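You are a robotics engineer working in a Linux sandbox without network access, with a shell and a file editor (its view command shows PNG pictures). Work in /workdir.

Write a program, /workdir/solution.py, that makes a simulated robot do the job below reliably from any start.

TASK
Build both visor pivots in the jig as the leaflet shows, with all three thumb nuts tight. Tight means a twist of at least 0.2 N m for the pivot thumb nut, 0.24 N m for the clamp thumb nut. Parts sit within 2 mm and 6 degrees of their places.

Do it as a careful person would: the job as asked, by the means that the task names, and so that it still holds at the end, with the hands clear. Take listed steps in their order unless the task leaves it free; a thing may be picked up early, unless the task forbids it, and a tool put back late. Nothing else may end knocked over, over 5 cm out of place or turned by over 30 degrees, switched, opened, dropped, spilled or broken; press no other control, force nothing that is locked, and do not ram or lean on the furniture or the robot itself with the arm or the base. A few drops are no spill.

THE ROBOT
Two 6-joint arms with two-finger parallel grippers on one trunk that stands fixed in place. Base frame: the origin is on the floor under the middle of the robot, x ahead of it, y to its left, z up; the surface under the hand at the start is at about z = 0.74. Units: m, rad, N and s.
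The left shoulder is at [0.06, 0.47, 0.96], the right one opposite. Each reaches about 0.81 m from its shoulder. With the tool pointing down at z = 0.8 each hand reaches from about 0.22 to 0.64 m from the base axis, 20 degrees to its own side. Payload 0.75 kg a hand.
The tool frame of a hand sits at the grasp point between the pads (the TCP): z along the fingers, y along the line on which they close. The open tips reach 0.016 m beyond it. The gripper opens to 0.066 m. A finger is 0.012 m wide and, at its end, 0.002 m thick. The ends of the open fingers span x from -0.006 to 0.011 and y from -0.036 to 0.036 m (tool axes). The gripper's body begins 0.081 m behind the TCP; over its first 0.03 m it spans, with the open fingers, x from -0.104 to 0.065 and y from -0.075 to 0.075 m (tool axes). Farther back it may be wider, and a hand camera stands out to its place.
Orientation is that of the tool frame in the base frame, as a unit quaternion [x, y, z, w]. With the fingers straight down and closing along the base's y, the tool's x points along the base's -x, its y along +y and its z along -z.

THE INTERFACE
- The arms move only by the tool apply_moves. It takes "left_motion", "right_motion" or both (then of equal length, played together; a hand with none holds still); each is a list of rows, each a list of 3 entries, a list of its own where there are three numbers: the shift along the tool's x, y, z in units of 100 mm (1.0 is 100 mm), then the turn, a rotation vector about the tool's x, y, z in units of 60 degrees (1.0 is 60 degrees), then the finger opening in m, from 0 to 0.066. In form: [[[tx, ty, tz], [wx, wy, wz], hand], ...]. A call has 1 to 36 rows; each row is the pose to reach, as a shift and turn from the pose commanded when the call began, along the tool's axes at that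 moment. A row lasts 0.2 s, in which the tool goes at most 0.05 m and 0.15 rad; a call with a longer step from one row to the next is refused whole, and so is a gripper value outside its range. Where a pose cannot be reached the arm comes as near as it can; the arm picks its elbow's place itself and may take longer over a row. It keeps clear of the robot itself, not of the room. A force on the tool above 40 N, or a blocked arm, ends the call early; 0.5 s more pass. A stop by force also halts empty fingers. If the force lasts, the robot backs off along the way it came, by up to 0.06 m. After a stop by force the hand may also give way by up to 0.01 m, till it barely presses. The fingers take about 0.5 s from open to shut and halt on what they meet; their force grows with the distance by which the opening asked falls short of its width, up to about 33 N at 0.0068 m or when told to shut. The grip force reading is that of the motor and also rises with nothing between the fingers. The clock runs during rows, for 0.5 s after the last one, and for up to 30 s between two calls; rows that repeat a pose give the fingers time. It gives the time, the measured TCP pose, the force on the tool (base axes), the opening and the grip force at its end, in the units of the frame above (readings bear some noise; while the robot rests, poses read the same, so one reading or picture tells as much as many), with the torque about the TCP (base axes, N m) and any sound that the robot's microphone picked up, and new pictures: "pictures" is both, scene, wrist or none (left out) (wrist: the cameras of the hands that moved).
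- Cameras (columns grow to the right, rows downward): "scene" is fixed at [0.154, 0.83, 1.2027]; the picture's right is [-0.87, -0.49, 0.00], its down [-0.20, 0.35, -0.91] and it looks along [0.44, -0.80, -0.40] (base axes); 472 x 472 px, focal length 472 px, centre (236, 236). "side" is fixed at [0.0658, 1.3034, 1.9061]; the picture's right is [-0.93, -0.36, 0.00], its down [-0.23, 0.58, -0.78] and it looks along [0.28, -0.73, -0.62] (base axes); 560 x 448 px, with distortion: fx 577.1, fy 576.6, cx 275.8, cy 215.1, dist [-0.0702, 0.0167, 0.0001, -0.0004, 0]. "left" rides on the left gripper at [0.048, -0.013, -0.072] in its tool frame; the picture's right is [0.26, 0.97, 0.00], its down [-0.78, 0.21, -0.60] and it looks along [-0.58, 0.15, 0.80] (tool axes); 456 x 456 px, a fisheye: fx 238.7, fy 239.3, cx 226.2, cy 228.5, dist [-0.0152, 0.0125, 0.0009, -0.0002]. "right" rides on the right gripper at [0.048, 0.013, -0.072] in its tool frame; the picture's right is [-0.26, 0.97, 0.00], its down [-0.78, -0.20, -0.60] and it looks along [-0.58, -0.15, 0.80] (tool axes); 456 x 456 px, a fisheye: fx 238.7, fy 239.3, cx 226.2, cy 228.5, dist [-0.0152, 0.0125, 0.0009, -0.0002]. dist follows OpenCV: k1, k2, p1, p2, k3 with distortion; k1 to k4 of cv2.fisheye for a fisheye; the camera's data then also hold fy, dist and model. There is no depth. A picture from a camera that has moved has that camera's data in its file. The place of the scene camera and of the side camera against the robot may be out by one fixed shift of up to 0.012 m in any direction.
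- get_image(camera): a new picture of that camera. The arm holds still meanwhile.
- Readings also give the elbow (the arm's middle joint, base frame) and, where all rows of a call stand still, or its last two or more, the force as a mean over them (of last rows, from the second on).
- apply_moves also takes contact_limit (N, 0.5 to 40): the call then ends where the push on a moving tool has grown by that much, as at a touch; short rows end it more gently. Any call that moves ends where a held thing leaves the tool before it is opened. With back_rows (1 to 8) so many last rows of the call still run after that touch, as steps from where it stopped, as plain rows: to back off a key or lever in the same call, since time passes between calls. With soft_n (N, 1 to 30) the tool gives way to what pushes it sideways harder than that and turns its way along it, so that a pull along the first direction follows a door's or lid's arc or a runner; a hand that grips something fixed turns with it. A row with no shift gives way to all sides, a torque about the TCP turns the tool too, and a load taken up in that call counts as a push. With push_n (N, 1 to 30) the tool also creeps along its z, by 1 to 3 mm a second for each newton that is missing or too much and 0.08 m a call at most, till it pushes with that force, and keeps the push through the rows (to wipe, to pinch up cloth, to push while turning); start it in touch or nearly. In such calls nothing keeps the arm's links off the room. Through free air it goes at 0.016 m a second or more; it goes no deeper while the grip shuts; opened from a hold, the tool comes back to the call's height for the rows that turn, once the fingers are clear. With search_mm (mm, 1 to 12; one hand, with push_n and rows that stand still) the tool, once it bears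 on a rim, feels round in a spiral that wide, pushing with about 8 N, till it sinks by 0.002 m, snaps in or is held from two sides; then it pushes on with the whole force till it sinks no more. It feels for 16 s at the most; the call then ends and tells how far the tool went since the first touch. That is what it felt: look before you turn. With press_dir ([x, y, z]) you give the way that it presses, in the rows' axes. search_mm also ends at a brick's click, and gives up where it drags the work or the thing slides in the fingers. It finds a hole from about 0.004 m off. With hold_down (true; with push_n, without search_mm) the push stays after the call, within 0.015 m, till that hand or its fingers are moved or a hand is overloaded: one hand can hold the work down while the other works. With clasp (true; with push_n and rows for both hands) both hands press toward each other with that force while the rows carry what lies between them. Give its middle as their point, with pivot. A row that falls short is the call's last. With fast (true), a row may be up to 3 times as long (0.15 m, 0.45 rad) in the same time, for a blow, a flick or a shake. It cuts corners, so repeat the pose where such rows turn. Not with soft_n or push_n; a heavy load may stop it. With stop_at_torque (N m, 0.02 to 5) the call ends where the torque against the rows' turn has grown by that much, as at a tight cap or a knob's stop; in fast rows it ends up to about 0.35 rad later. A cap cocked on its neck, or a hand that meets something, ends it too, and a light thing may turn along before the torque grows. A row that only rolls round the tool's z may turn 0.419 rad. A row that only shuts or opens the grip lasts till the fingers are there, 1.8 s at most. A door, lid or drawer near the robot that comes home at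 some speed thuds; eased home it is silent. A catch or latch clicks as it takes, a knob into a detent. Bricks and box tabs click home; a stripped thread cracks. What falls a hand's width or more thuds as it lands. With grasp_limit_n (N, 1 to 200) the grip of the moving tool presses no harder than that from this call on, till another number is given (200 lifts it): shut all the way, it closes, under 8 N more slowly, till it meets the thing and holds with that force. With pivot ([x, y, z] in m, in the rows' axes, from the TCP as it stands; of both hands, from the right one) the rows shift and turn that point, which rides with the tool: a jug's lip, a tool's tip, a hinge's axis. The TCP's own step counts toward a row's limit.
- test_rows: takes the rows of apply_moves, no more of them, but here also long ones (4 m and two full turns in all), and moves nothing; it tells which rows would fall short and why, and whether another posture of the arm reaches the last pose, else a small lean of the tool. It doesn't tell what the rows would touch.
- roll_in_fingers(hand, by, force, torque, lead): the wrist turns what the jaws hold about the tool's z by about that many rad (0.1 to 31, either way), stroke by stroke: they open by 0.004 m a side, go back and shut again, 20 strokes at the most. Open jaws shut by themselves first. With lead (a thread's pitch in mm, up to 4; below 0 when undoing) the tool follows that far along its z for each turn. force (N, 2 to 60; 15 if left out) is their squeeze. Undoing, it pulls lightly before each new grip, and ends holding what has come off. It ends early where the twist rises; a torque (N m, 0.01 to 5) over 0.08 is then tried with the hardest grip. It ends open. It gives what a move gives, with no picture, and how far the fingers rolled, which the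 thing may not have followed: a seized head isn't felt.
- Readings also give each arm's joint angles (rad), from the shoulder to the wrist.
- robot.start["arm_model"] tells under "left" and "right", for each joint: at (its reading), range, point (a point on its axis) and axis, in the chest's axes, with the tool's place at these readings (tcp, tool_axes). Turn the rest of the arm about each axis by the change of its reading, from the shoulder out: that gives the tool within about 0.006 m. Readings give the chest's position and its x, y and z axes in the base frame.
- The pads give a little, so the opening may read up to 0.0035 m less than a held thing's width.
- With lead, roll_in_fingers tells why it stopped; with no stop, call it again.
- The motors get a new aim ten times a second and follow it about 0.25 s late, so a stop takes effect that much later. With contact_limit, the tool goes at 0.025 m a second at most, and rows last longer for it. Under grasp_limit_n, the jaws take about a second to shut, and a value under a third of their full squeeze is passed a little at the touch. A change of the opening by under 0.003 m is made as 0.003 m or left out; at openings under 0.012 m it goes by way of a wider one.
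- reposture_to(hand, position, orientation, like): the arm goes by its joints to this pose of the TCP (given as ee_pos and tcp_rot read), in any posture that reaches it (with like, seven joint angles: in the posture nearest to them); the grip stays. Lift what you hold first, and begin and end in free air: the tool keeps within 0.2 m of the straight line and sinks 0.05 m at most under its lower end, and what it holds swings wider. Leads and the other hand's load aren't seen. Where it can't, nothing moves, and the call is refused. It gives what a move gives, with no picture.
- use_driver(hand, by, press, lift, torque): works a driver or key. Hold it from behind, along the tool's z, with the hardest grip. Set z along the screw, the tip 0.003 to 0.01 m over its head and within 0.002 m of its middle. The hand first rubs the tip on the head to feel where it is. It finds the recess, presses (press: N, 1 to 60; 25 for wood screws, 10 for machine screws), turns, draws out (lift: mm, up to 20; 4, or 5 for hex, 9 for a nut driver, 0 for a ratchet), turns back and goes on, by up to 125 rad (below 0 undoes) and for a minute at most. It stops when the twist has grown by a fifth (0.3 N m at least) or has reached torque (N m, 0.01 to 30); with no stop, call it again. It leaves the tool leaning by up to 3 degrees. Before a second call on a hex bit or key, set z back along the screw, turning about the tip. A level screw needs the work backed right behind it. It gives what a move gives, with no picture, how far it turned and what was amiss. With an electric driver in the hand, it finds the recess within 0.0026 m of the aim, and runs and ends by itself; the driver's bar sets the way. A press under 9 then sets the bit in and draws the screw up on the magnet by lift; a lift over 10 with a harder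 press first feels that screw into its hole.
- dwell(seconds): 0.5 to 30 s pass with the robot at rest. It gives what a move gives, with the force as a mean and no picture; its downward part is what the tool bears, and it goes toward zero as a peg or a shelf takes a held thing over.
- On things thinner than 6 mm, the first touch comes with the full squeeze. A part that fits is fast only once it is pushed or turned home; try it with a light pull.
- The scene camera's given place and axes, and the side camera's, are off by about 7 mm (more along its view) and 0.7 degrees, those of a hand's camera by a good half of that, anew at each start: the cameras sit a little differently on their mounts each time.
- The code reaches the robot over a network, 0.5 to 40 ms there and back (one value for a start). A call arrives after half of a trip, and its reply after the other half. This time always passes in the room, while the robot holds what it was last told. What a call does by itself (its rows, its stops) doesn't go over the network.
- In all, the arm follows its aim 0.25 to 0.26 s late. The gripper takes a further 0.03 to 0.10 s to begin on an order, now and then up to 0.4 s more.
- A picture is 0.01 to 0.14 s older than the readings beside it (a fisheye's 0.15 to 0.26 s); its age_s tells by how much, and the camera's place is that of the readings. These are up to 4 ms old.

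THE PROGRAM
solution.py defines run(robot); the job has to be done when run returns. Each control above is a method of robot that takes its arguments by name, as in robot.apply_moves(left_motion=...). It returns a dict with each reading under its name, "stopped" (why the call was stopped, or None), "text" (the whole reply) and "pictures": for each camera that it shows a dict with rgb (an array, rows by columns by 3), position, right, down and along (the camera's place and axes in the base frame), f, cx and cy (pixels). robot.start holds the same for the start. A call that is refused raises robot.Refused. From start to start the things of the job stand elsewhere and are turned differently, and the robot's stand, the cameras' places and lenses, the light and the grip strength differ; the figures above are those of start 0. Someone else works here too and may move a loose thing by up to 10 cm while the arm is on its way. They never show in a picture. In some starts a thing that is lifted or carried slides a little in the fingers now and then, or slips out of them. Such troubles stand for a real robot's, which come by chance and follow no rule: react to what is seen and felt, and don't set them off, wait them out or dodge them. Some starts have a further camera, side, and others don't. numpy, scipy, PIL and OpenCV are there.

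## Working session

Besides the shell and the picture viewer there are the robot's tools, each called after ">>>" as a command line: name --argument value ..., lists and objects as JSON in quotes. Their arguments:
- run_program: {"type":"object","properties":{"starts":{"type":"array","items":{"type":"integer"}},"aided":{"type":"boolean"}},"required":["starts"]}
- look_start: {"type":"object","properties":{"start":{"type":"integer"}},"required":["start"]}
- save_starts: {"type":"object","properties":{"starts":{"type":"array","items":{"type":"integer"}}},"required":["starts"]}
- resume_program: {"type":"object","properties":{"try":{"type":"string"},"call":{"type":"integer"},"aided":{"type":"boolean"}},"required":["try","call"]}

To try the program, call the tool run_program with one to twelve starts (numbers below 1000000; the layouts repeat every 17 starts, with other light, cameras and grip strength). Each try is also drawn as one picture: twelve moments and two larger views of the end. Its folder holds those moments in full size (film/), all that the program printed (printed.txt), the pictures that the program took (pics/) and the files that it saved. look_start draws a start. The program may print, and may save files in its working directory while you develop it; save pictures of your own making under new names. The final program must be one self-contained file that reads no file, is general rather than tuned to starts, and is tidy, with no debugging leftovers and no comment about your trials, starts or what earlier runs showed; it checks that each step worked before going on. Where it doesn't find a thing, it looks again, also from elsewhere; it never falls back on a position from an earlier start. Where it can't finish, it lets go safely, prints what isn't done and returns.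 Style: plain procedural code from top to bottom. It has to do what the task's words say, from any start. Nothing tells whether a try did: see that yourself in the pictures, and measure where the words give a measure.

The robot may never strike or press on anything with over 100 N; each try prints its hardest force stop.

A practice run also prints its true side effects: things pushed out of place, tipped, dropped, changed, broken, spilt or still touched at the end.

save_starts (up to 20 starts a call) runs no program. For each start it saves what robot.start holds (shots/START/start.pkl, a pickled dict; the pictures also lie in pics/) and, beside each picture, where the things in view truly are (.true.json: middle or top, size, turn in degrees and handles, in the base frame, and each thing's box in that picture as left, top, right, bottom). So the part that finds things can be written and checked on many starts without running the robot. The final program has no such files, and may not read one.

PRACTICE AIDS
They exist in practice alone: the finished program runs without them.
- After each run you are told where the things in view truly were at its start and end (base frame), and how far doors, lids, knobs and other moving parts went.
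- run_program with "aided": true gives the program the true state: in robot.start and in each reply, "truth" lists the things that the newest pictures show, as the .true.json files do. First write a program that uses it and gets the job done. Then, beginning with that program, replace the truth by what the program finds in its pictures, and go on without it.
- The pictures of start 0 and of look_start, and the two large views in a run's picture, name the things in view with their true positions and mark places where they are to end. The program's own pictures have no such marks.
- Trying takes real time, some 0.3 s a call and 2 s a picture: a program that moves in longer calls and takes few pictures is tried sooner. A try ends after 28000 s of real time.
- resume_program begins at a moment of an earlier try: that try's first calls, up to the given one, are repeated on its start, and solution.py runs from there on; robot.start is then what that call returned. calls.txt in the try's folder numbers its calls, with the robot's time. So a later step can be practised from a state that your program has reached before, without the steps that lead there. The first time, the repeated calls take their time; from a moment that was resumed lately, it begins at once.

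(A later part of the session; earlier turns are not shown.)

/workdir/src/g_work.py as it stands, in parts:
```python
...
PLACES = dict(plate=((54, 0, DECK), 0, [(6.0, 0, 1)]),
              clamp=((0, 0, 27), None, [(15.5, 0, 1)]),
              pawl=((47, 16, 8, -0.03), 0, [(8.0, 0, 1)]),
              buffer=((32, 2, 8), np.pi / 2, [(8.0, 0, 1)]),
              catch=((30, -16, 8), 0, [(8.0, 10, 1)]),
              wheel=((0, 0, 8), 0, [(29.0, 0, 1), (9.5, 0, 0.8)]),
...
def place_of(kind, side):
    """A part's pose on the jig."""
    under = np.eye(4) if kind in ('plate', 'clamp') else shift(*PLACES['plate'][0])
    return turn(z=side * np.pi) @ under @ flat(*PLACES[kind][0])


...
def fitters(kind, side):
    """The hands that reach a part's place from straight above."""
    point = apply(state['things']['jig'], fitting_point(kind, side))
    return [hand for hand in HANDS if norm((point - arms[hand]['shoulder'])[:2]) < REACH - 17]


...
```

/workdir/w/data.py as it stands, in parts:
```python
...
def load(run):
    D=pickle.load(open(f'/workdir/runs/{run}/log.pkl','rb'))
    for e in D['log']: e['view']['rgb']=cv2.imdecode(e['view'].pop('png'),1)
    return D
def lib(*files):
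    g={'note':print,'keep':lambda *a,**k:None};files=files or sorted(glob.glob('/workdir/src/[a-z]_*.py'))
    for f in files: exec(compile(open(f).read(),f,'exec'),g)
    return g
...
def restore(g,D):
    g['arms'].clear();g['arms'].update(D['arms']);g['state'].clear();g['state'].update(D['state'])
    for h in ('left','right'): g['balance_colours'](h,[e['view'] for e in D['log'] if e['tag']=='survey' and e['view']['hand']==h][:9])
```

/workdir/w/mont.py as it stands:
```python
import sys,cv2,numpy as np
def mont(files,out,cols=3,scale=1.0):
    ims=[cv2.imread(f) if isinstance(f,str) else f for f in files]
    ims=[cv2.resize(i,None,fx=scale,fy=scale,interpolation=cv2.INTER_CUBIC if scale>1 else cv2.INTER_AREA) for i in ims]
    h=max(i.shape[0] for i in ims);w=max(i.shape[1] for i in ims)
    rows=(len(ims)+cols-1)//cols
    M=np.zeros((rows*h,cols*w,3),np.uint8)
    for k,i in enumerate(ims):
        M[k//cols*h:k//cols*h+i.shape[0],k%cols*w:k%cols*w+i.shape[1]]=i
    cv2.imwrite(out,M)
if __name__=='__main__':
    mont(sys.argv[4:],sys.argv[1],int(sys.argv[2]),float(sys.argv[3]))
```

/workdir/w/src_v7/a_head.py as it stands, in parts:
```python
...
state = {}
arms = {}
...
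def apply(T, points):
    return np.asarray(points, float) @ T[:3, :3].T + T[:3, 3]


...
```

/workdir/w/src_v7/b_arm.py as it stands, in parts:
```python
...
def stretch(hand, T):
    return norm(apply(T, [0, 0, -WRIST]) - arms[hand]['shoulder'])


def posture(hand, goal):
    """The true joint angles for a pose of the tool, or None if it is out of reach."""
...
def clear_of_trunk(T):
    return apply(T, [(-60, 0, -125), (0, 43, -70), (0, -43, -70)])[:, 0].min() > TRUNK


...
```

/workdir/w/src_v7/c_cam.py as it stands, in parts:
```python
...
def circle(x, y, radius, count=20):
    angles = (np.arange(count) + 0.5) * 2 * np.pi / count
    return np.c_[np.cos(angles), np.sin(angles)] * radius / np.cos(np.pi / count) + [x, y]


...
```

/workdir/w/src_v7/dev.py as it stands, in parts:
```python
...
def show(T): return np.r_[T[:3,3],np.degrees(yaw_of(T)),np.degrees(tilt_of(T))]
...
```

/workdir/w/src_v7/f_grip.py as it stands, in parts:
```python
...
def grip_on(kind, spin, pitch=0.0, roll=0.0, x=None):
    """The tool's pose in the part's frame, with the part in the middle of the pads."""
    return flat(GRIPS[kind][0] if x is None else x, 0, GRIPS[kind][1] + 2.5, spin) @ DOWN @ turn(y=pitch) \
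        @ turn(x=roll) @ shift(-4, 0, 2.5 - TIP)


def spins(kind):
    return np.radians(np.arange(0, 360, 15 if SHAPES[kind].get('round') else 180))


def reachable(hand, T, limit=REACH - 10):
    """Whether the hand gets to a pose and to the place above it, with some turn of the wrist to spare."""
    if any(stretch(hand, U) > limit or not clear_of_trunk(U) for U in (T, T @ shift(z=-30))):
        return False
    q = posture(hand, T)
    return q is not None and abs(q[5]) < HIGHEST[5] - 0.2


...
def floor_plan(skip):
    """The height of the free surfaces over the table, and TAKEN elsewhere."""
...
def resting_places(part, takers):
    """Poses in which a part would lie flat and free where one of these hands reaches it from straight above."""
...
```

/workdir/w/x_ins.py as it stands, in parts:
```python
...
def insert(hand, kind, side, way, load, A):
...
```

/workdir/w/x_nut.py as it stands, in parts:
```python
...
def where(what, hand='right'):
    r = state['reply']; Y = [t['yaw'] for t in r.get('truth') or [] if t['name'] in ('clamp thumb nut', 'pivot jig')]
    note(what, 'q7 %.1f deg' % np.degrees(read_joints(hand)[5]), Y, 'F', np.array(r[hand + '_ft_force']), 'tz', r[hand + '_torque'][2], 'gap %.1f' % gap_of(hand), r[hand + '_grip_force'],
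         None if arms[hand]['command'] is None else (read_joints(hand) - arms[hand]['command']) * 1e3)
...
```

```bash
cd /workdir; python w/dbg.py 032_start86 30 380 'found|next|risen'
```

```text
41 calibration 23 [3.5 1.3 1.8 6.1 9.1 2.5 1.1 2.4 6.1 3.3 2.7 1.5 2.9 3 2 2.9 3.6 4.3 2.8 3.7 2.6 5.7 4.9]
41 left [-12.5 -3.6 0.1 24.4 32.9 40.4 -0.3 0 -0.3 -3.5 -0.5 -0.4] [443.8 254.3 740 -2.5 0]
41 right [24.2 7.9 -16.6 -52.1 22.1 46.9 -0.4 0.1 -0.6 -6.7 2 1.2] [434.4 -352.5 740 -0.5 0]
41 calibration 23 [3.6 1.5 1.9 5.1 5.5 2.4 1 2.5 5.9 3.3 2.6 1.5 2.8 2.8 2.2 2.9 3.4 3.6 4.2 3.9 2.9 5.7 5.1]
41 left [-12.6 -5.4 2.1 24 33.4 39.1 -0.2 0.1 -0.2 -3 -0.8 -1.5] [443.2 254.8 740 -2.5 0]
41 right [24.5 7.9 -16.6 -52.1 22.2 47.5 -0.4 0.1 -0.6 -6.7 2.1 1] [434.4 -352.4 740 -0.5 0]
41 106s ===== ('plate', 0)
41 plan 235.0 inf [472.4 -47.5 740 134.4 0] front 237.5
44 136s pull right [472.5 -46.3 770.8] [-33.5 -34.3 0] 0.08 {w .77}
45 arrive [-2.2 -2.1 -2.2] Fz 1.4
48 143s pulled [-33.2 -30.9 1.4] 8.200000000000001
54 jig at [445 -77.5 740 146.4 0]
54 plan 232.07753 inf [441.1 -77.8 737.7 146.7 0.1] front 237.5 {w[3.1 2.4 -2.3 | -2 -0 4] .7}
55 161s pull right [440.2 -77.8 768.4] [-25.1 -25.8 0] 0.0 {w .72}
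56 arrive [-1.3 0.1 0.8] Fz 2.5
59 167s pulled [-23.3 -23.3 1.4] 7.2
65 jig at [422.5 -102.5 740 152.4 0]
65 plan 175.0 175.0 [418.6 -101.3 737.8 152.5 0.4] front 237.5 {w[4 0.7 -2.2 | -7 2 2] .7}
68 194s examine plate [365.8 201.6 748 89.5 0] [747.7 0.2] True 0.72
68 194s lay aside left plate grip [17.5 0 18.8 0 0] to [371.5 207.6 767.8 -90 0]
72 take left plate [-0.4 -0.3 0.1 0.3 -0.9 -2.4] 0.75
73 arrive [0.6 -0.3 -0.1] Fz 3.5
82 228s examine plate [371 225.9 748 -89.8 0] [747.9 0.4] True 0.74 {i .74}
82 228s lay aside left plate grip [17.5 0 18.8 0 0] to [371.5 215.6 767.8 -90 0]
85 take left plate [-0.5 0.5 1.1 5.2 0.2 -4] 0.75
86 arrive [0 -0.8 0.8] Fz 3.1
89 > apply_moves ['stopped in row 5 (left hand): the held thing left the tool; the commanded pose is now the meas {i[0.1 0 -1.1 | -2 1 4] .7}
89 245s MISHAP the plate slipped out of the fingers
111 jig at [420 -105 740 152.5 0]
111 board left [442.5 255 740 -3 0] [443.2 254.8 740 -2.5 0] {w[3.3 -2.3 -2.2 | -2 -2 -1] .68}
111 board right [435 -350 740 0 0] [434.4 -352.4 740 -0.5 0]
111 290s ===== ('plate', 0)
111 plan 175.0 175.0 [418.1 -101.4 737.8 152.5 0.2] front 237.5
112 placed plate [0 -0.1 -0.1 6.8 -2.3 -10.5] 0.05 {w[0.2 -0.3 2.1 | 2 2 -2] .66}
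116 313s examine plate [388.6 266.4 748 -140.2 0] [748 0.2] True 0.75
116 313s lay aside left plate grip [17.5 0 18.8 0 0] to [379.5 263.6 767.8 90 0]
120 take left plate [-1 0.6 1.1 7.1 1.6 -5.8] 0.69
121 arrive [0.3 0.3 0.4] Fz 4.0
132 352s examine plate [377.9 247.2 748 90.7 0] [748.1 0.3] True 0.71 {i .63}
132 352s lay aside left plate grip [17.5 0 18.8 0 0] to [379.5 255.6 767.8 90 0]
136 take left plate [-0.6 -0.8 0.1 0.2 -0.9 -3.5] 0.73
137 arrive [0.2 0.5 0.6] Fz 3.7
146 384s examine plate [378.1 239 748 90.3 0] [747.7 0.2] True 0.71 {i .75}
146 384s lay aside left plate grip [17.5 0 18.8 0 0] to [379.5 247.6 767.8 90 0]
150 take left plate [-0.3 -0.2 0.1 0.2 -0.9 -2.7] 0.76
151 arrive [0.5 -0.8 0.6] Fz 3.0
160 416s examine plate [376.9 230.4 748 90 0] [747.5 0.1] True 0.72 {i .74}
160 416s lay aside left plate grip [17.5 0 18.8 0 0] to [379.5 239.6 767.8 90 0]
164 take left plate [-0.5 -0.6 0.1 0.3 -1 0.7] 0.77
165 arrive [-0.5 0.7 0.4] Fz 3.6
174 449s examine plate [378.3 224 748 90.3 0] [747.8 0.3] True 0.72 {i .74}
174 449s lay aside left plate grip [17.5 0 18.8 0 0] to [379.5 239.6 767.8 90 0]
178 take left plate [-0.5 -0.6 0.1 0.2 -0.8 -2.4] 0.78
179 arrive [0.4 -0.7 1.4] Fz 3.3
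180 again [-1.1 1.3 -1.2] Fz -4.9
181 again [-1.3 0.1 -0.8] Fz -3.9
182 again [1.2 -0.1 1.6] Fz 3.7
191 484s examine plate [379.3 223.5 748 90 0] [747.6 0.4] True 0.72 {i .73}
191 484s lay aside left plate grip [17.5 0 18.8 0 0] to [379.5 231.6 767.8 90 0]
195 take left plate [-0.9 -0.2 0.1 0.2 -0.9 -1.5] 0.71
196 arrive [0.2 -0.3 0.1] Fz 2.3
202 508s MISHAP the plate cannot be taken {i .74}
224 jig at [420 -102.5 740 152.4 0]
224 board left [440 255 740 -3 0] [443.2 254.8 740 -2.5 0] {w[3.1 -0.2 -2.4 | -2 3 2] .71}
224 board right [432.5 -350 740 0 0] [434.4 -352.4 740 -0.5 0]
224 553s ===== ('plate', 0)
224 plan 175.0 175.0 [417.3 -100.9 737.6 152.5 0.2] front 237.5
225 placed plate [0 0 0.2 0.6 -3.2 -7] 0.05 {w[-0.9 -0.6 2.6 | 3 -3 -2] .65}
229 576s examine plate [377.5 214.8 748 90.5 0] [747.5 0.3] True 0.7
229 576s lay aside left plate grip [17.5 0 18.8 0 0] to [379.5 215.6 767.8 -90 0]
233 take left plate [-0.4 -0.4 0.1 0.4 -0.7 -1.4] 0.8
234 arrive [1.1 -0.2 1] Fz 3.1
243 611s examine plate [379.4 232.4 748 -89.7 0] [747.6 0.3] True 0.74 {i .75}
243 611s lay aside left plate grip [17.5 0 18.8 0 0] to [379.5 231.6 767.8 90 0]
246 take left plate [-0.8 0.4 0.1 0.5 -0.9 -2.7] 0.69
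247 arrive [-0.2 -1.1 0.7] Fz 3.2
257 646s examine plate [378.2 216.6 748 90.2 0] [747.8 0.1] True 0.73 {i .72}
257 646s lay aside left plate grip [17.5 0 18.8 0 0] to [379.5 231.6 767.8 90 0]
261 take left plate [-0.4 -0.2 0.1 0.1 -0.9 -4.1] 0.77
262 arrive [-1 0.6 0.2] Fz 3.6
271 678s examine plate [377.9 213.7 748 90.3 0] [747.8 0.2] True 0.72 {i .74}
271 678s lay aside left plate grip [17.5 0 18.8 0 0] to [379.5 215.6 767.8 -90 0]
275 take left plate [-0.5 -0.7 0.1 0.2 -1 0.4] 0.78
276 arrive [0.2 -0.2 1.3] Fz 3.7
277 again [-1.1 1.5 -2.2] Fz -4.8
278 again [0.4 0.8 0.3] Fz 3.9
287 713s examine plate [378.8 232.2 748 -90.3 0] [747.2 0.2] True 0.74 {i .73}
287 713s lay aside left plate grip [17.5 0 18.8 0 0] to [379.5 231.6 767.8 90 0]
290 take left plate [-0.3 0.7 0.1 0.2 -1.2 -5.3] 0.67
291 arrive [0.4 -0.1 0.9] Fz 2.9
301 749s examine plate [379.2 215.3 748 90.7 0] [748.1 0.2] True 0.72 {i .7}
301 749s lay aside left plate grip [17.5 0 18.8 0 0] to [379.5 215.6 767.8 -90 0]
305 take left plate [-0.2 -0.5 0.1 0 -1.1 -3.6] 0.75
306 arrive [0.8 0.5 0.5] Fz 3.1
313 779s MISHAP the plate cannot be taken {i .73}
335 jig at [420 -102.5 740 152.3 0]
335 board left [440 255 740 -3 0] [443.2 254.8 740 -2.5 0] {w[2.8 0 -2.3 | -2 -0 2] .68}
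335 board right [432.5 -352.5 740 0 0] [434.4 -352.4 740 -0.5 0]
335 824s ===== ('plate', 0)
335 plan 175.0 175.0 [417.5 -101.3 737.7 152.5 0.1] front 237.5
336 placed plate [0.1 0 0.3 -6.3 3.5 -34.7] 0.05 {w[-0.7 -1 2.2 | 2 2 -2] .63}
340 849s examine plate [377.4 232.4 748 -89.9 0] [748.6 0.6] True 0.72
340 849s lay aside left plate grip [17.5 0 18.8 0 0] to [379.5 231.6 767.8 90 0]
343 take left plate [-0.5 0.5 0.1 0.4 -1.1 -2.7] 0.7
344 arrive [-0.2 1.1 0.5] Fz 3.7
354 885s examine plate [377.5 213.8 748 89.9 0] [747.7 0.1] True 0.71 {i .72}
354 885s lay aside left plate grip [17.5 0 18.8 0 0] to [379.5 215.6 767.8 -90 0]
358 take left plate [-0.1 -0.3 0.1 0.1 -0.9 -3.2] 0.74
359 arrive [0.5 0.5 0.4] Fz 3.1
368 921s examine plate [377.6 233 748 -89.7 0] [747.9 0.5] True 0.75 {i .73}
368 921s lay aside left plate grip [17.5 0 18.8 0 0] to [379.5 231.6 767.8 90 0]
371 take left plate [-0.4 0.6 0.1 0.3 -1.2 -3.1] 0.67
372 arrive [2.3 -0.4 1.3] Fz 3.4
373 again [0.5 0.2 0.8] Fz 1.8
376 > apply_moves ['stopped in row 1 (left hand): the held thing left the tool; the commanded pose is now the meas {i .71}
376 939s MISHAP the plate slipped out of the fingers
```

```bash
cd /workdir; cat src/e_part.py; cat w/t_crop.py w/t_all.py w/t_ov.py
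```

```text
# ---------------------------------------------------------------- loose parts

def middle_of(part):
    return apply(part['pose'], SHAPES[part['kind']]['middle'])


def lowest(kind, T):
    return apply(T, SHAPES[kind]['corners'])[:, 2].min()


def is_over(name, point, margin=0.0):
    reach = SHAPES['jig' if name == 'jig' else 'board']['corners'].max(0)[:2] + margin
    return (abs(apply(inv(state['things'][name]), point)[:2]) < reach).all()


def levels_at(point):
    """The heights at which a part may lie there."""
    if is_over('jig', point, 5):
        return TABLE + DECK + np.array([0, 9, 19, -DECK][:4 if len(state['built']) else 1])
    return [TABLE + 8 * any(is_over(hand, point) for hand in HANDS)]


def viewpoint(hand, point, distance, bearing, slant):
    """A pose from which the camera sees a point past the fingertips, looking by slant toward the bearing."""
    out = point - arms[hand]['shoulder']
    best = (1, -1, 2) if point[0] > state['front'] + 270 else (0, 1)
    for quarters, ahead in [(best, 0)] + [((0, 1, -1, 2), ahead) for ahead in (0, 0.2, 0.4, 0.6)]:
        for lean, quarter in product(np.arange(0, 1.1, 0.06), quarters):
            T = shift(*point) @ turn(y=ahead) @ turn(z=np.arctan2(out[1], out[0])) @ turn(y=-lean) \
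                @ turn(slant * np.sin(bearing), -slant * np.cos(bearing)) @ turn(z=quarter * np.pi / 2) @ DOWN \
                @ turn(y=0.2) @ shift(-36, 0, -distance)
            if stretch(hand, T) < REACH - 6 and T[2, 3] > TABLE + 68 and clear_of_trunk(T) \
                    and posture(hand, T) is not None:
                return T
    raise Trouble('the %s hand cannot look at %s' % (hand, point.round()))


def in_colour(kind, view):
    """A view that tells which of its pixels have a part's colour, and keeps only the edges at these."""
    _, red, yellow = colours_of(prepare(view)['sharp'] * arms[view['hand']]['balance'])
    if kind in HUES:
        own = (np.hypot(red, yellow) > 0.3) & (abs(wrap(np.arctan2(yellow, red) - np.radians(HUES[kind]))) < 0.3)
    else:
        own = np.hypot(red, yellow) < 0.45
    return dict(view, own=own, grain=view['grain'] * cv2.dilate(np.float32(own), np.ones((9, 9)))[..., None])


def colour_share(kind, T, view):
    """How much of a part at this pose has its colour in such a view."""
    pixels = project(view, apply(inv(camera(view)) @ T, SHAPES[kind]['corners']))
    inside = cv2.fillConvexPoly(np.zeros(view['own'].shape, np.uint8), cv2.convexHull(np.int32(pixels.round())), 1)
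    inside = view['own'][(inside > 0) & view['free']]
    return inside.sum() / (len(inside) + 1)


def fit_in_colour(kind, T, views, spread, **options):
    """A fit whose score is lowered where the colour is not the part's."""
    result = fit(kind, T, views, spread, **options)
    result['share'] = min(colour_share(kind, result['pose'], view) for view in views)  #D
    result['score'] *= min(1, min(colour_share(kind, result['pose'], view) for view in views) / 0.5)
    return result


def attitudes(kind, any_way):
    """The ways in which a part may be turned: flat, or else also leaning on an edge, on its side or upside down."""
    yaws = [0] if SHAPES[kind].get('round') else np.radians(np.arange(0, 360, 10))
    if not any_way:
        return [turn(z=yaw) for yaw in yaws]
    if SHAPES[kind].get('round'):
        leans = [turn(z=a) @ turn(x=b) for a in np.radians(np.arange(0, 360, 30)) for b in (0.25, 0.5, 0.75)]
        return leans + [turn(z=a) @ turn(x=np.pi / 2) for a in np.radians(np.arange(0, 180, 15))]
    leans = [turn(y=0.3), turn(y=-0.3)]
    if SHAPES[kind]['size'] < 35:
        leans += [turn(x=a) for a in (0.6, -0.6, np.pi / 2)] + [turn(y=0.6), turn(y=-0.6)]
    else:
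        leans += [turn(x=0.35), turn(x=-0.35)]
    if kind == 'catch':
        leans += [turn(x=-np.pi / 2), turn(x=np.pi) @ turn(y=-0.18)]
    return [turn(z=yaw) @ lean for yaw in yaws for lean in leans]


def guesses(kind, point, level, turns, views, radius):
    """The few poses near a point that match two views best."""
    middle, found = SHAPES[kind]['middle'], []
    eyes = [camera(view)[:3, 3] for view in views]
    starts = [shift(*point[:2], level - lowest(kind, R @ shift(*-middle))) @ R @ shift(*-middle) for R in turns]
    for first, T in slide(kind, starts, views[0], radius, blur=1 + radius / 25)[:10]:
        for size in (1, 0.5) if SHAPES[kind]['size'] > 25 else ():
            nudges = np.r_[np.zeros((1, 3)), np.eye(3), -np.eye(3)] * [0.16, 0.12, 0.06] * size
            first, T = slide(kind, [T @ shift(*middle) @ turn(*d) @ shift(*-middle) for d in nudges], views[0], 4,
                             blur=1 + size)[0]
        second, U = slide(kind, [T], views[1], 18, blur=1.5)[0]
        a, b = (unit(apply(pose, middle) - eye) for pose, eye in zip((T, U), eyes))
        along = np.linalg.lstsq(np.transpose([a, -b]), eyes[1] - eyes[0], rcond=None)[0]
        miss = norm(eyes[0] + a * along[0] - eyes[1] - b * along[1])
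        found.append((first + second / (1 + (miss / 4) ** 2),
                      shift(*eyes[0] + a * along[0] - apply(T, middle)) @ T))
    return [T for _, T in sorted(found, key=lambda pair: -pair[0])[:5]]


def measure(kind, point, views, radius):
    """The pose of a part near a point, and whether it lies flat."""
    spread = [6, 6, 6, 0.3, 0.3, 0.001 if SHAPES[kind].get('round') else 0.3]
    views, results = [in_colour(kind, view) for view in views], []
    for any_way in (False, True):
        results += [fit_in_colour(kind, T, views, spread, reaches=(4, 3, 2, 2, 1.5)) for level in levels_at(point)
                    for T in guesses(kind, point, level, attitudes(kind, any_way), views, radius)]
        best = max(results, key=lambda r: r['score'] - 0.12 * (tilt_of(r['pose']) > 2))
        best['flat'] = tilt_of(best['pose']) < 0.02 + 2.2 / SHAPES[kind]['size']
        if best['flat'] and best['score'] > 0.68:
            break
    T, middle = best['pose'], SHAPES[kind]['middle']
    best['raw'] = T  #D
    if best['flat']:
        T = flat(*apply(T, middle), yaw_of(T)) @ shift(*-middle)
    if lowest(kind, T) < TABLE + 14 or not is_over('jig', apply(T, middle), SHAPES[kind]['size']):
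        corners = apply(T, SHAPES[kind]['corners'])
        T = shift(z=max(TABLE + 8 * any(is_over(hand, p, -2.5) for hand in HANDS) - p[2] for p in corners)) @ T
    return dict(best, pose=T)


def examine(part):
    """Takes a close look at a loose part from two sides, and from two more if that doesn't show it."""
    point = middle_of(part)
    hand = min(HANDS, key=lambda h: norm(point - arms[h]['shoulder']))
    use(hand)
    arms[hand]['opening'] = OPEN
    for bearings in ((1.3, -1.3), (-2.3, 0.7)):
        views = [look_from(hand, viewpoint(hand, point, 70, bearing, 0.3)) for bearing in bearings]
        result = measure(part['kind'], point, views, 30)
        for view in views:  #D
            keep('examine', view, kind=part['kind'], pose=result['pose'], point=point)  #D
        note('examine', part['kind'], show(result['pose']), show(result['raw'])[[2, 4]], result['flat'], round(result['score'], 2))  #D
        built = [state['things']['jig'] @ T for kind, T in state['built'] if kind == part['kind']]
        if result['score'] > 0.52 and all(norm((result['pose'] - T)[:3, 3]) > 9 for T in built):
            return part.update(pose=result['pose'], flat=result['flat'])
    state['mistaken'].append(part)
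    raise Trouble('the %s is not where it seemed to be' % part['kind'])
"""t_crop.py RUN size pad calls...   (RUN may be changed inline)"""
import sys,time;sys.path.insert(0,'w')
from data import *
g=lib();G=type('G',(),g);g['note']=lambda *a:None
size=int(sys.argv[1]);pad=int(sys.argv[2]);out=[]
for a in sys.argv[3:]:
    if '_' in a: D=load(a);G.arms.update(D['arms']);G.state.update(D['state']);continue
    raw=a.endswith('r');a=a.rstrip('r')
    for e in [e for e in D['log'] if str(e['call'])==a][:1]:
        v=e['view'];items=[]
        if 'held' in e: items.append((e['kind'],G.view_tool(v)@e['held']))
        if 'pose' in e: items.append((e['kind'],e['pose']))
        if 'jig' in e: items+=[(k,e['jig']@T) for k,T in e['built'][::-1]]+[('jig',e['jig'])]
        im=draw(g,v,items,size=size,pad=pad,crop=bool(items),dots=not raw);cv2.putText(im,'%s %d'%(e['tag'],e['call']),(4,14),0,.5,(0,255,255));out.append(im)
mont(out[:24],'/workdir/w/a.png',max(1,1600//size))
"""t_all.py size pad RUN calls...: like t_crop but all entries of a call"""
import sys,time;sys.path.insert(0,'w')
from data import *
g=lib();G=type('G',(),g);g['note']=lambda *a:None
size=int(sys.argv[1]);pad=int(sys.argv[2]);out=[]
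for a in sys.argv[3:]:
    if '_' in a: D=load(a);G.arms.update(D['arms']);G.state.update(D['state']);continue
    raw=a.endswith('r');a=a.rstrip('r')
    for e in [e for e in D['log'] if str(e['call'])==a]:
        v=e['view'];items=[]
        if 'held' in e: items.append((e['kind'],G.view_tool(v)@e['held']))
        if 'pose' in e: items.append((e['kind'],e['pose']))
        im=draw(g,v,items,size=size,pad=pad,crop=bool(items),dots=not raw);cv2.putText(im,'%s %d'%(e['tag'],e['call']),(4,14),0,.5,(0,255,255));out.append(im)
mont(out[:24],'/workdir/w/a.png',max(1,1600//size))
"""t_ov.py size RUN calls...: whole pictures with held part and work drawn"""
import sys,time;sys.path.insert(0,'w')
from data import *
g=lib();G=type('G',(),g);g['note']=lambda *a:None
size=int(sys.argv[1]);out=[]
for a in sys.argv[2:]:
    if '_' in a: D=load(a);G.arms.update(D['arms']);G.state.update(D['state']);continue
    raw=a.endswith('r');a=a.rstrip('r')
    for e in [e for e in D['log'] if str(e['call'])==a][:1]:
        v=e['view'];items=[]
        if 'held' in e: items.append((e['kind'],G.view_tool(v)@e['held']))
        if 'pose' in e: items.append((e['kind'],e['pose']))
        if 'jig' in e: items+=[(k,e['jig']@T) for k,T in e['built'][::-1]]+[('jig',e['jig'])]
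        im=draw(g,v,items,size=size,crop=False,dots=not raw);cv2.putText(im,'%s %d'%(e['tag'],e['call']),(4,14),0,.5,(0,255,255));out.append(im)
mont(out[:24],'/workdir/w/a.png',max(1,1600//size))
```

```bash
cd /workdir; export OMP_NUM_THREADS=1 OPENBLAS_NUM_THREADS=1; python w/t_ov.py 520 032_start84 872r 876r 882r 891r 919r 994r; cat > w/t1.py <<'E'
import sys,time;sys.path.insert(0,'w')
from data import *
g=lib();G=type('G',(),g)
D=load('032_start86');restore(g,D)
print(G.show(G.state['things']['jig']) if hasattr(G,'show') else G.state['things']['jig'][:3,3])
for job in G.STEPS:
    kind,side=job
    o=[]
    for hand in G.fitters(*job):
        cl=G.PLACES[kind][1]
        for way in (G.spins(kind)[::3] if cl is None else [cl,cl+np.pi]):
            end=G.state['things']['jig']@G.place_of(kind,side)@G.grip_on(kind,way)
            q=G.posture(hand,end)
            o.append('%s %.1f:%s st%.0f tr%d q5 %s'%(hand[0],way,G.reachable(hand,end,G.REACH-6),G.stretch(hand,end),G.clear_of_trunk(end),None if q is None else round(q[5],2)))
    print(job,o[:4])
E
python w/t1.py
```

```text
[ 418.6 -100.7  739.9]
('plate', 0) ['r 0.0:True st499 tr1 q5 -1.72', 'r 3.1:True st501 tr1 q5 1.41']
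('plate', 1) ['r 0.0:True st540 tr1 q5 1.16', 'r 3.1:True st536 tr1 q5 -1.97']
('clamp', 0) ['r 0.0:True st514 tr1 q5 -1.85', 'r 0.8:True st512 tr1 q5 -2.64', 'r 1.6:False st512 tr1 q5 2.85', 'r 2.4:True st513 tr1 q5 2.06']
('pawl', 1) ['r 0.0:True st568 tr1 q5 1.15', 'r 3.1:True st564 tr1 q5 -1.98']
('pawl', 0) ['r 0.0:True st480 tr1 q5 -1.63', 'r 3.1:True st481 tr1 q5 1.49']
('buffer', 0) ['r 1.6:False st492 tr1 q5 3.02', 'r 4.7:True st500 tr1 q5 -0.12']
('buffer', 1) ['r 1.6:True st551 tr1 q5 -0.43', 'r 4.7:True st544 tr1 q5 2.7']
('catch', 1) ['r 0.0:True st538 tr1 q5 1.09', 'r 3.1:True st535 tr1 q5 -2.04']
('catch', 0) ['r 0.0:True st512 tr1 q5 -1.66', 'r 3.1:True st513 tr1 q5 1.47']
('wheel', 0) ['r 0.0:True st502 tr1 q5 -1.75', 'r 3.1:True st503 tr1 q5 1.38']
('wheel', 1) ['r 0.0:True st535 tr1 q5 1.18', 'r 3.1:True st532 tr1 q5 -1.95']
('cover', 1) ['r 0.0:True st537 tr1 q5 1.17', 'r 3.1:True st534 tr1 q5 -1.96']
('cover', 0) ['r 0.0:True st502 tr1 q5 -1.74', 'r 3.1:True st503 tr1 q5 1.39']
('nut', 0) ['r 0.0:True st503 tr1 q5 -1.75', 'r 0.8:True st501 tr1 q5 -2.54', 'r 1.6:False st500 tr1 q5 2.96', 'r 2.4:True st502 tr1 q5 2.17']
('nut', 1) ['r 0.0:True st536 tr1 q5 1.18', 'r 0.8:True st538 tr1 q5 0.4', 'r 1.6:True st538 tr1 q5 -0.38', 'r 2.4:True st536 tr1 q5 -1.16']
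```

View /workdir/w/a.png

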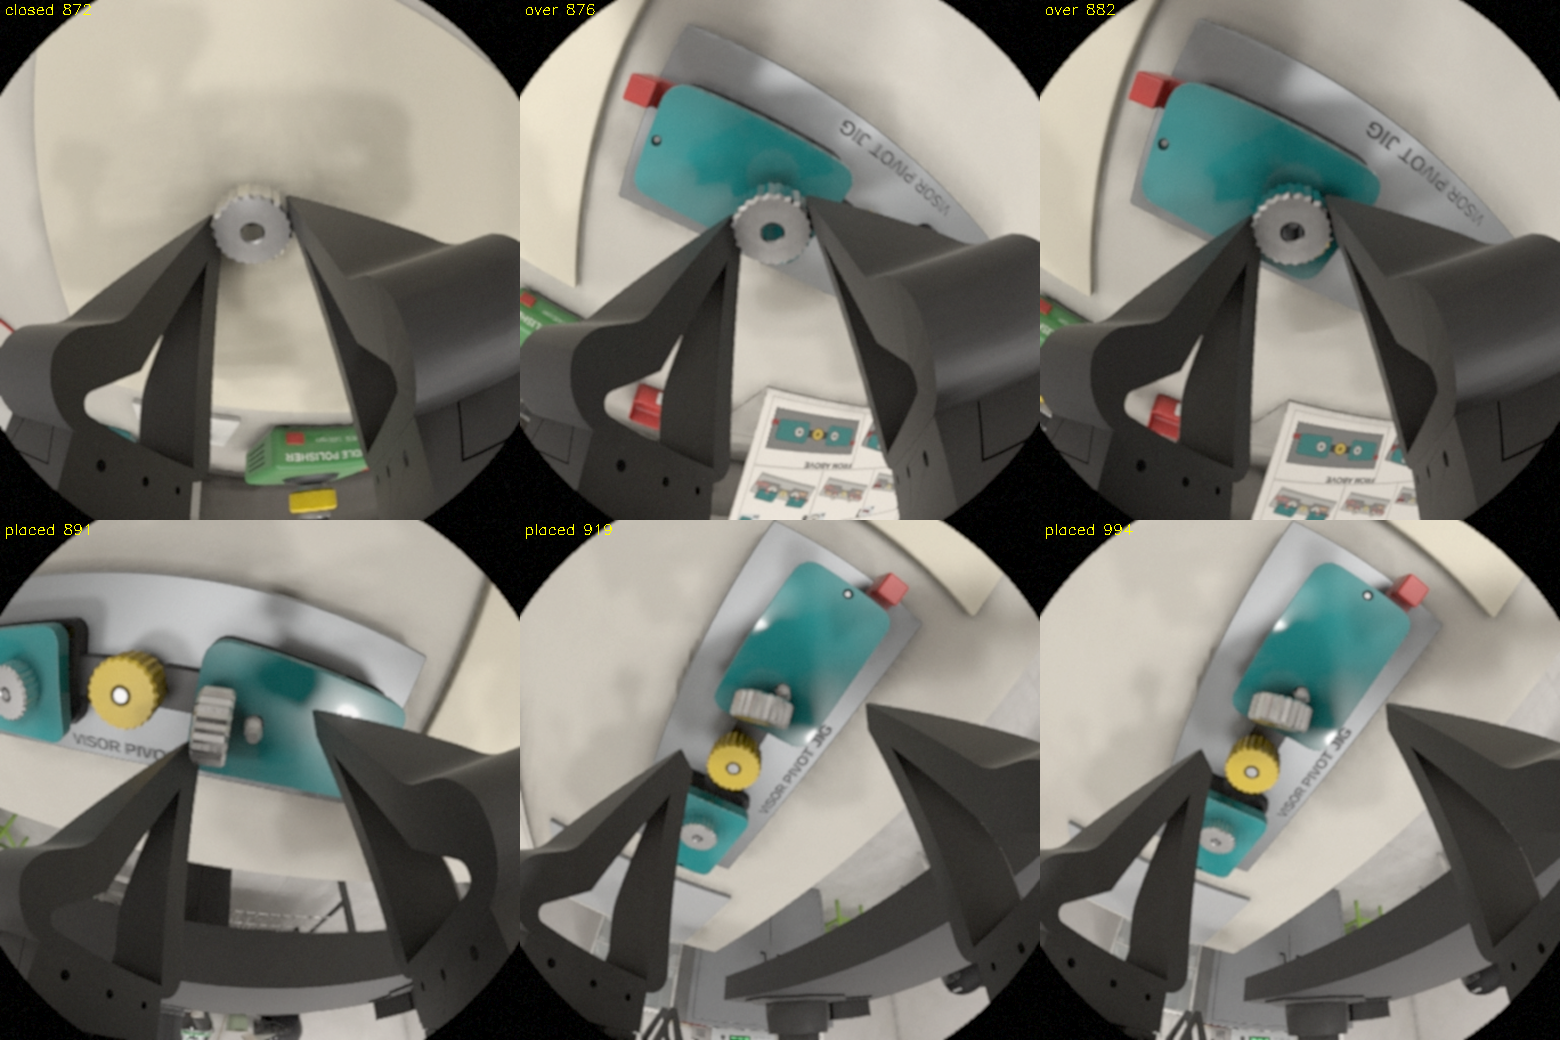

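```bash
cd /workdir; export OMP_NUM_THREADS=1 OPENBLAS_NUM_THREADS=1; cat > w/t1.py <<'E'
import sys,time;sys.path.insert(0,'w')
from data import *
import os;os.chdir('/tmp')
g=lib(*sorted(glob.glob('/workdir/src/[a-z]_*.py')),'/workdir/src/dev.py');G=type('G',(),g);g['note']=lambda *a:None
D=load('032_start86');restore(g,D)
a,s=pickle.loads(D['snaps'][111]);G.state.update(s)
for p in G.state['loose']: print(p['kind'],G.show(p['pose']),p['flat'])
part=[p for p in G.state['loose'] if p['kind']=='plate' and p['pose'][1,3]>0][0]
plan=G.floor_plan(part)
im=np.dstack([np.where(plan==8,120,np.where(plan>8,255,40))]*3).astype(np.uint8)
im=cv2.resize(im,None,fx=3,fy=3,interpolation=cv2.INTER_NEAREST)
for h,c in (('left',(255,0,0)),('right',(0,0,255))):
    s=(G.arms[h]['shoulder'][:2]-G.CORNER)/G.CELL*3
    cv2.circle(im,(int(s[1]),int(s[0])),int((G.REACH-24)/G.CELL*3),c,1)
f=int((G.state['front']-150)/G.CELL*3);cv2.line(im,(0,f),(1800,f),(0,255,0))
R=G.resting_places(part,['right']);print(len(R))
for T in R[:2000]:
    s=(G.apply(T,[13.5,0,0])[:2]-G.CORNER)/G.CELL*3;cv2.circle(im,(int(s[1]),int(s[0])),2,(255,255,0),-1)
cv2.imwrite('/workdir/w/a.png',im[:,150:1500,::-1])
E
python w/t1.py; for s in 80 82 83 87 88 91 98; do echo == $s; grep "MISHAP" runs/032_start$s/dbg.txt; done
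```

```text
catch [493.3 173.9 744.   96.    0. ] False
catch [ 299.2 -234.9  744.    84.     0. ] False
pawl [445.9 387.6 744.  108.    0. ] False
pawl [ 442.6 -344.3  744.    84.     0. ] False
clamp [ 472.5 -427.5  744.     0.     0. ] False
cover [581.9 343.3 744.   96.    0. ] False
cover [ 514.4 -320.4  744.    84.     0. ] False
buffer [ 553.8 -421.2  744.     0.     0. ] False
buffer [286.2 335.  744.    0.    0. ] False
plate [ 387.7  266.   744.  -144.     0. ] False
plate [ 349.6 -382.2  744.    48.     0. ] False
wheel [290.  152.5 744.    0.    0. ] False
wheel [ 323.8 -273.8  744.     0.     0. ] False
nut [578.8 126.2 744.    0.    0. ] False
nut [ 375.  -287.5  744.     0.     0. ] False
0
== 80
[107 265s] MISHAP the clamp is not where it seemed to be
[759 1433s] MISHAP the cover has tipped in the fingers
== 82
[73 201s] MISHAP the plate slipped out of the fingers
[163 391s] MISHAP the plate slipped out of the fingers
[1439 2792s] MISHAP the wheel has tipped in the fingers
== 83
[59 178s] MISHAP the plate is not where it seemed to be
== 87
[81 215s] MISHAP the plate slipped out of the fingers
[475 950s] MISHAP the pawl is not where it seemed to be
== 88
[649 1262s] MISHAP the wheel is not where it seemed to be
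== 91
[882 1728s] MISHAP the nut does not go onto its pin
== 98
[508 1041s] MISHAP the buffer is not where it seemed to be
```

View /workdir/w/a.png

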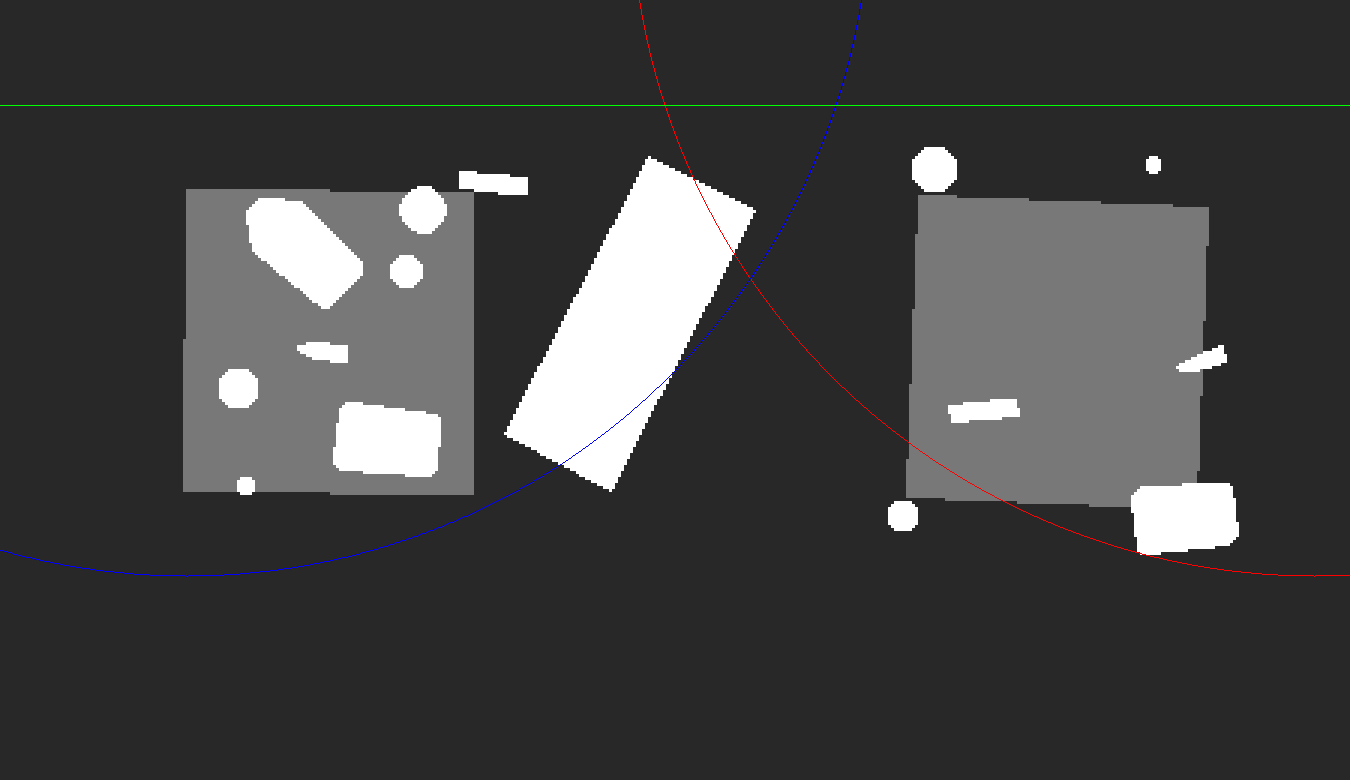

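```bash
cd /workdir; sed -n 95,240p src/d_find.py
```

```text
    """Rough poses of the boards and of the jig, which is bluer than the table and stands between them."""
    boards = find_boards(image)
    middle = (boards['left'] + boards['right'])[:2, 3] / 2
    return dict(boards, jig=best_place('jig', image, np.radians(np.arange(0, 180, 3)), -0.7, middle, (190, 170)))


def find_parts(views):
    """Rough poses of all parts that are still to be fitted: by their colours, and wheels and pivot nuts by their
    rims and dark holes or, where they lean, by edges that run all ways."""
    def feature(image):
        light, red, yellow = colours_of(image)
        vivid, grain = np.hypot(red, yellow), cv2.blur(edge_grain(image), (2, 2))
        maps = [(vivid > 0.45) * (abs(wrap(np.arctan2(yellow, red) - np.radians(hue))) < 0.2) for hue in HUES.values()]
        maps.append(((-light - 0.35) / 0.3).clip(0, 1) * (vivid < 0.35))
        grey = cv2.blur(np.float32((vivid < 0.3) & (light > -1)), (15, 15)) ** 2
        all_ways = (cv2.blur(norm(grain), (21, 21)) - norm(cv2.blur(grain, (21, 21)))) * ~on_jig
        radius = norm(np.mgrid[-14:15, -14:15].T) * cell
        for kind, hole, share in (('wheel', 6.35, 0), ('nut', 3.4, 0.6)):
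            inside, disc = radius < hole - 0.5, (radius > hole + 1.5) & (radius < SHAPES[kind]['size'] - 2)
            darker = (cv2.filter2D(light, -1, disc / disc.sum() - inside / inside.sum()) / 0.6).clip(0, 1)
            match = outline_match(kind, grain, cell) + 0.6 * darker
            maps.append((cv2.dilate(match, np.ones((5, 5))) + share * all_ways) * grey)
        return np.dstack(maps).astype(np.float32)

    cell, things, parts, to_fit = 1.25, state['things'], [], [kind for kind, _ in steps_left()]
    x, y = np.moveaxis(grid_of(cell), -1, 0)
    on_jig = (abs(apply(inv(things['jig']), np.dstack([x, y, x * 0]))[..., :2]) < (135, 55)).all(-1)
    points = np.dstack([x, y, TABLE + 12 + 20 * on_jig])
    zone = (abs(x - state['front'] - 195) < 187) & (y < things['left'][1, 3] + 150) & (y > things['right'][1, 3] - 260)
    maps = cv2.GaussianBlur(from_above(views, points, feature), (0, 0), 1) * zone[..., None]
    for kind, image in zip(list(HUES) + ['plate', 'wheel', 'nut'], np.moveaxis(maps, -1, 0)):
        yaws = [0] if SHAPES[kind].get('round') else np.radians(np.arange(0, 360 if kind == 'plate' else 180, 12))
        grey = kind in ('wheel', 'nut')
        scores = np.array([image if grey else area_match(kind, image, cell, yaw, 8) for yaw in yaws])
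        known = [(other, things['jig'] @ T) for other, T in state['built']] + [(p['kind'], p['pose']) for p in parts]
        for other, T in known:
            if other == kind or grey and other in ('wheel', 'clamp'):
                radius = SHAPES[other]['size'] + (10 if other == kind else 3)
                scores *= norm((points - apply(T, SHAPES[other]['middle']))[..., :2]) > radius
        if state['built'] and kind not in to_fit[:1]:
            scores *= ~on_jig
        for part in state['mistaken']:
            scores *= 1 - 0.4 * (part['kind'] == kind) * (norm((points - middle_of(part))[..., :2]) < 20)
        for _ in range(to_fit.count(kind)):
            k, i, j = np.unravel_index(scores.argmax(), scores.shape)
            note('found', kind, points[i, j], round(float(scores.max()), 2))  #D
            if scores[k, i, j] > 0.1:
                pose = flat(*points[i, j] - [0, 0, 8], yaws[k]) @ shift(*-SHAPES[kind]['middle'][:2])
                parts.append(dict(kind=kind, pose=pose, flat=False))
            scores *= norm(points - points[i, j]) > min(2 * SHAPES[kind]['size'], 50)
        note('  next', kind, round(float(scores.max()), 2))  #D
    return parts


# ---------------------------------------------------------------- calibration

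def find_mount(hand, views):
    """Sets the camera's place on the hand by the fingertips, which stand still in all its views."""
    mean = np.mean([view['rgb'] for view in views], 0).astype(np.float32)
    view = dict(views[0], q=None, sharp=mean, grain=edge_grain(mean), free=np.ones(mean.shape[:2], bool))
    line = range(-16, 17, 4)
    starts = slide('fingers', [shift(x, y, z) for x in line for y in line for z in line], view, 6, blur=2, level=False)[:12]
    result = max((fit('fingers', start, [view], [8, 8, 8, 0.004, 0.004, 0.004], prior=np.eye(4), reaches=(5, 3, 2, 2))
                  for _, start in starts), key=lambda r: r['score'])
    note('mount', hand, unstep(result['pose']) * [1, 1, 1, 1e3, 1e3, 1e3], round(result['score'], 2))  #D
    if result['score'] < 0.6:
        raise Trouble('the %s camera does not show the fingertips' % hand)
    arms[hand]['mount'] = inv(result['pose']) @ arms[hand]['mount']


def sighting(name, view, result):
    """A fitted pose as a measurement between camera and thing, weighted with the arm's own scatter."""
    U = inv(result['pose']) @ camera(view)
    carry = np.block([[U[:3, :3], np.cross(U[:3, 3], U[:3, :3].T).T], [np.zeros((3, 3)), U[:3, :3]]])
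    scatter = carry @ np.diag([0.35] * 3 + [0.0015] * 3) ** 2 @ carry.T
    firmness = result['information'] @ np.linalg.inv(np.eye(6) + scatter @ result['information'])
    values, vectors = np.linalg.eigh((firmness + firmness.T) / 2)
    return dict(name=name, hand=view['hand'], q=view['q'], U=U, weight=(vectors * np.sqrt(values.clip(0))).T)


def adjust(sightings, things):
    """Finds the errors of both arms, and the poses of things that lie flat, that explain all sightings."""
    names = list(things)
    usual = np.tile([0.04] * 6 + [0.5] * 3 + [0.005] * 3, 2)

    def placed(x):
        return {name: things[name] @ flat(d[0], d[1], 0, d[2]) for name, d in zip(names, x[24:].reshape(-1, 3))}

    def misses(x, poses, s):
        errors = x[12 * HANDS.index(s['hand']):][:12]
        C = forward(s['hand'], s['q'] + errors[:6]) @ mount(s['hand'], errors)
        return s['weight'] @ pose_gap(s['U'] @ inv(C) @ poses[s['name']], np.eye(4))

    x = np.r_[arms['left']['errors'], arms['right']['errors'], np.zeros(3 * len(names))]
    scale = np.r_[usual, [50, 50, 0.2] * len(names)]
    for tolerance in (30, 8, 4, 3):
        trials = [x + 1e-4 * d for d in np.diag(scale)]
        poses, moved = placed(x), [placed(t) for t in trials]
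        H, g = np.eye(len(x)), x / scale
        for s in sightings:
            used = np.r_[12 * HANDS.index(s['hand']) + np.arange(12), 24 + 3 * names.index(s['name']) + np.arange(3)]
            r = misses(x, poses, s)
            J = np.transpose([misses(trials[k], moved[k], s) - r for k in used]) / 1e-4
            s['miss'] = norm(r)
            trust = 1 / (1 + (s['miss'] / tolerance) ** 2)
            H[np.ix_(used, used)] += trust * J.T @ J
            g[used] += trust * J.T @ r
        x = x - scale * np.linalg.solve(H, g)
    arms['left']['errors'], arms['right']['errors'] = x[:12], x[12:24]
    things.update(placed(x))


def sight(name, kind, T, view, radius):
    """Looks for a large thing in one view, up to radius pixels from where it is expected."""
    rows = visible_edges(kind, T, prepare(view))
    if is_free(view, in_picture(rows, view, inv(camera(view)) @ T)[0]).mean() < 0.45 \
            or norm(camera(view)[:3, 3] - T[:3, 3]) > 340:
        return []
    starts = [T]
    if radius:
        starts = [T @ turn(z=a) for a in np.array([-1, 0, 1]) * radius / 600]
        T = slide(kind, starts, view, radius, blur=1 + radius / 18, level=False)[0][1]
        starts = [T @ shift(x, 0, z) for x in (-radius / 3, 0, radius / 3) for z in (-radius / 4, 0, radius / 4)]
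        starts = [pose for _, pose in slide(kind, starts, view, 6, blur=2, level=False)[:4]]
    results = [fit(kind, start, [view], [12, 12, 12, 0.05, 0.05, 0.05], reaches=(5, 3, 2, 1.5)[0 if radius else 1:])
               for start in starts]
    result = max(results, key=lambda r: r['score'])
    return [dict(sighting(name, view, result), score=result['score'])] if result['score'] > 0.3 else []


def calibrate(views, things, radii):
    """Learns the arms' and cameras' errors from views of the jig and the boards, and corrects their poses."""
    for radius in radii:
        sightings = [s for view in views for name, T in things.items()
                     for s in sight(name, 'jig' if name == 'jig' else 'board', T, view, radius)]
        adjust(sightings, things)
    note('calibration', len(sightings), np.array([s['miss'] for s in sightings]))  #D
    for hand in HANDS:  #D
        note(hand, arms[hand]['errors'] * np.repeat([1e3, 1e3, 1, 1e3], 3), show(things[hand]))  #D
```

```bash
cd /workdir; grep -h "MISHAP" runs/0[23]*/dbg.txt | sed 's/.*MISHAP //' | sort | uniq -c | sort -rn; echo; for r in runs/0[23]*; do grep -H "slipped" $r/dbg.txt | sed 's#runs/##;s#/dbg.txt##'; done; grep -h "left the tool" runs/0[23]*/dbg.txt | cut -c1-420 | tail -8
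```

```text
     11 the cover does not go onto its pin
      7 the plate slipped out of the fingers
      6 the nut is not where it seemed to be
      4 the plate cannot be taken
      4 the pawl is not where it seemed to be
      4 the pawl cannot be taken
      3 the right hand cannot look at [239. -69. 748.]
      3 the clamp does not come tight
      3 the buffer is not where it seemed to be
      2 the wheel is not where it seemed to be
      2 the plate is not where it seemed to be
      2 the pawl does not lie square on its pin
      2 the nut is not on its stud
      2 the jig is not where it should be
      2 the cover has tipped in the fingers
      2 the buffer cannot be taken
      1 the wheel has tipped in the fingers
      1 the right hand cannot look at [240. -72. 744.]
      1 the nut does not sit in its place
      1 the nut does not go onto its pin
      1 the nut cannot be taken
      1 the jig does not come within reach
      1 the clamp is not where it seemed to be
      1 the clamp is not on its stud
      1 the catch is not where it seemed to be
      1 the buffer does not sit in its place
      1 the buffer does not go onto its pin

031_start69:[111 270s] MISHAP the plate slipped out of the fingers
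031_start69:[193 455s] MISHAP the plate slipped out of the fingers
032_start82:[73 201s] MISHAP the plate slipped out of the fingers
032_start82:[163 391s] MISHAP the plate slipped out of the fingers
032_start86:[89 245s] MISHAP the plate slipped out of the fingers
032_start86:[376 939s] MISHAP the plate slipped out of the fingers
032_start87:[81 215s] MISHAP the plate slipped out of the fingers
[90 227s]   > apply_moves ['stopped in row 13 (right hand): the held thing left the tool; the commanded pose is now the measured one']
[80 208s]   > apply_moves ['stopped in row 16 (right hand): the held thing left the tool; the commanded pose is now the measured one']
[94 238s]   > apply_moves ['stopped in row 16 (right hand): the held thing left the tool; the commanded pose is now the measured one']
[72 200s]   > reposture_to ['stopped (left hand): the held thing left the tool; the commanded pose is now the measured one']
[163 391s]   > apply_moves ['heard: thud', 'stopped in row 7 (right hand): the held thing left the tool; the commanded pose is now the measured one']
[66 176s]   > apply_moves ['stopped in row 14 (right hand): the held thing left the tool; the commanded pose is now the measured one']
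[89 245s]   > apply_moves ['stopped in row 5 (left hand): the held thing left the tool; the commanded pose is now the measured one']
[376 939s]   > apply_moves ['stopped in row 1 (left hand): the held thing left the tool; the commanded pose is now the measured one']
```

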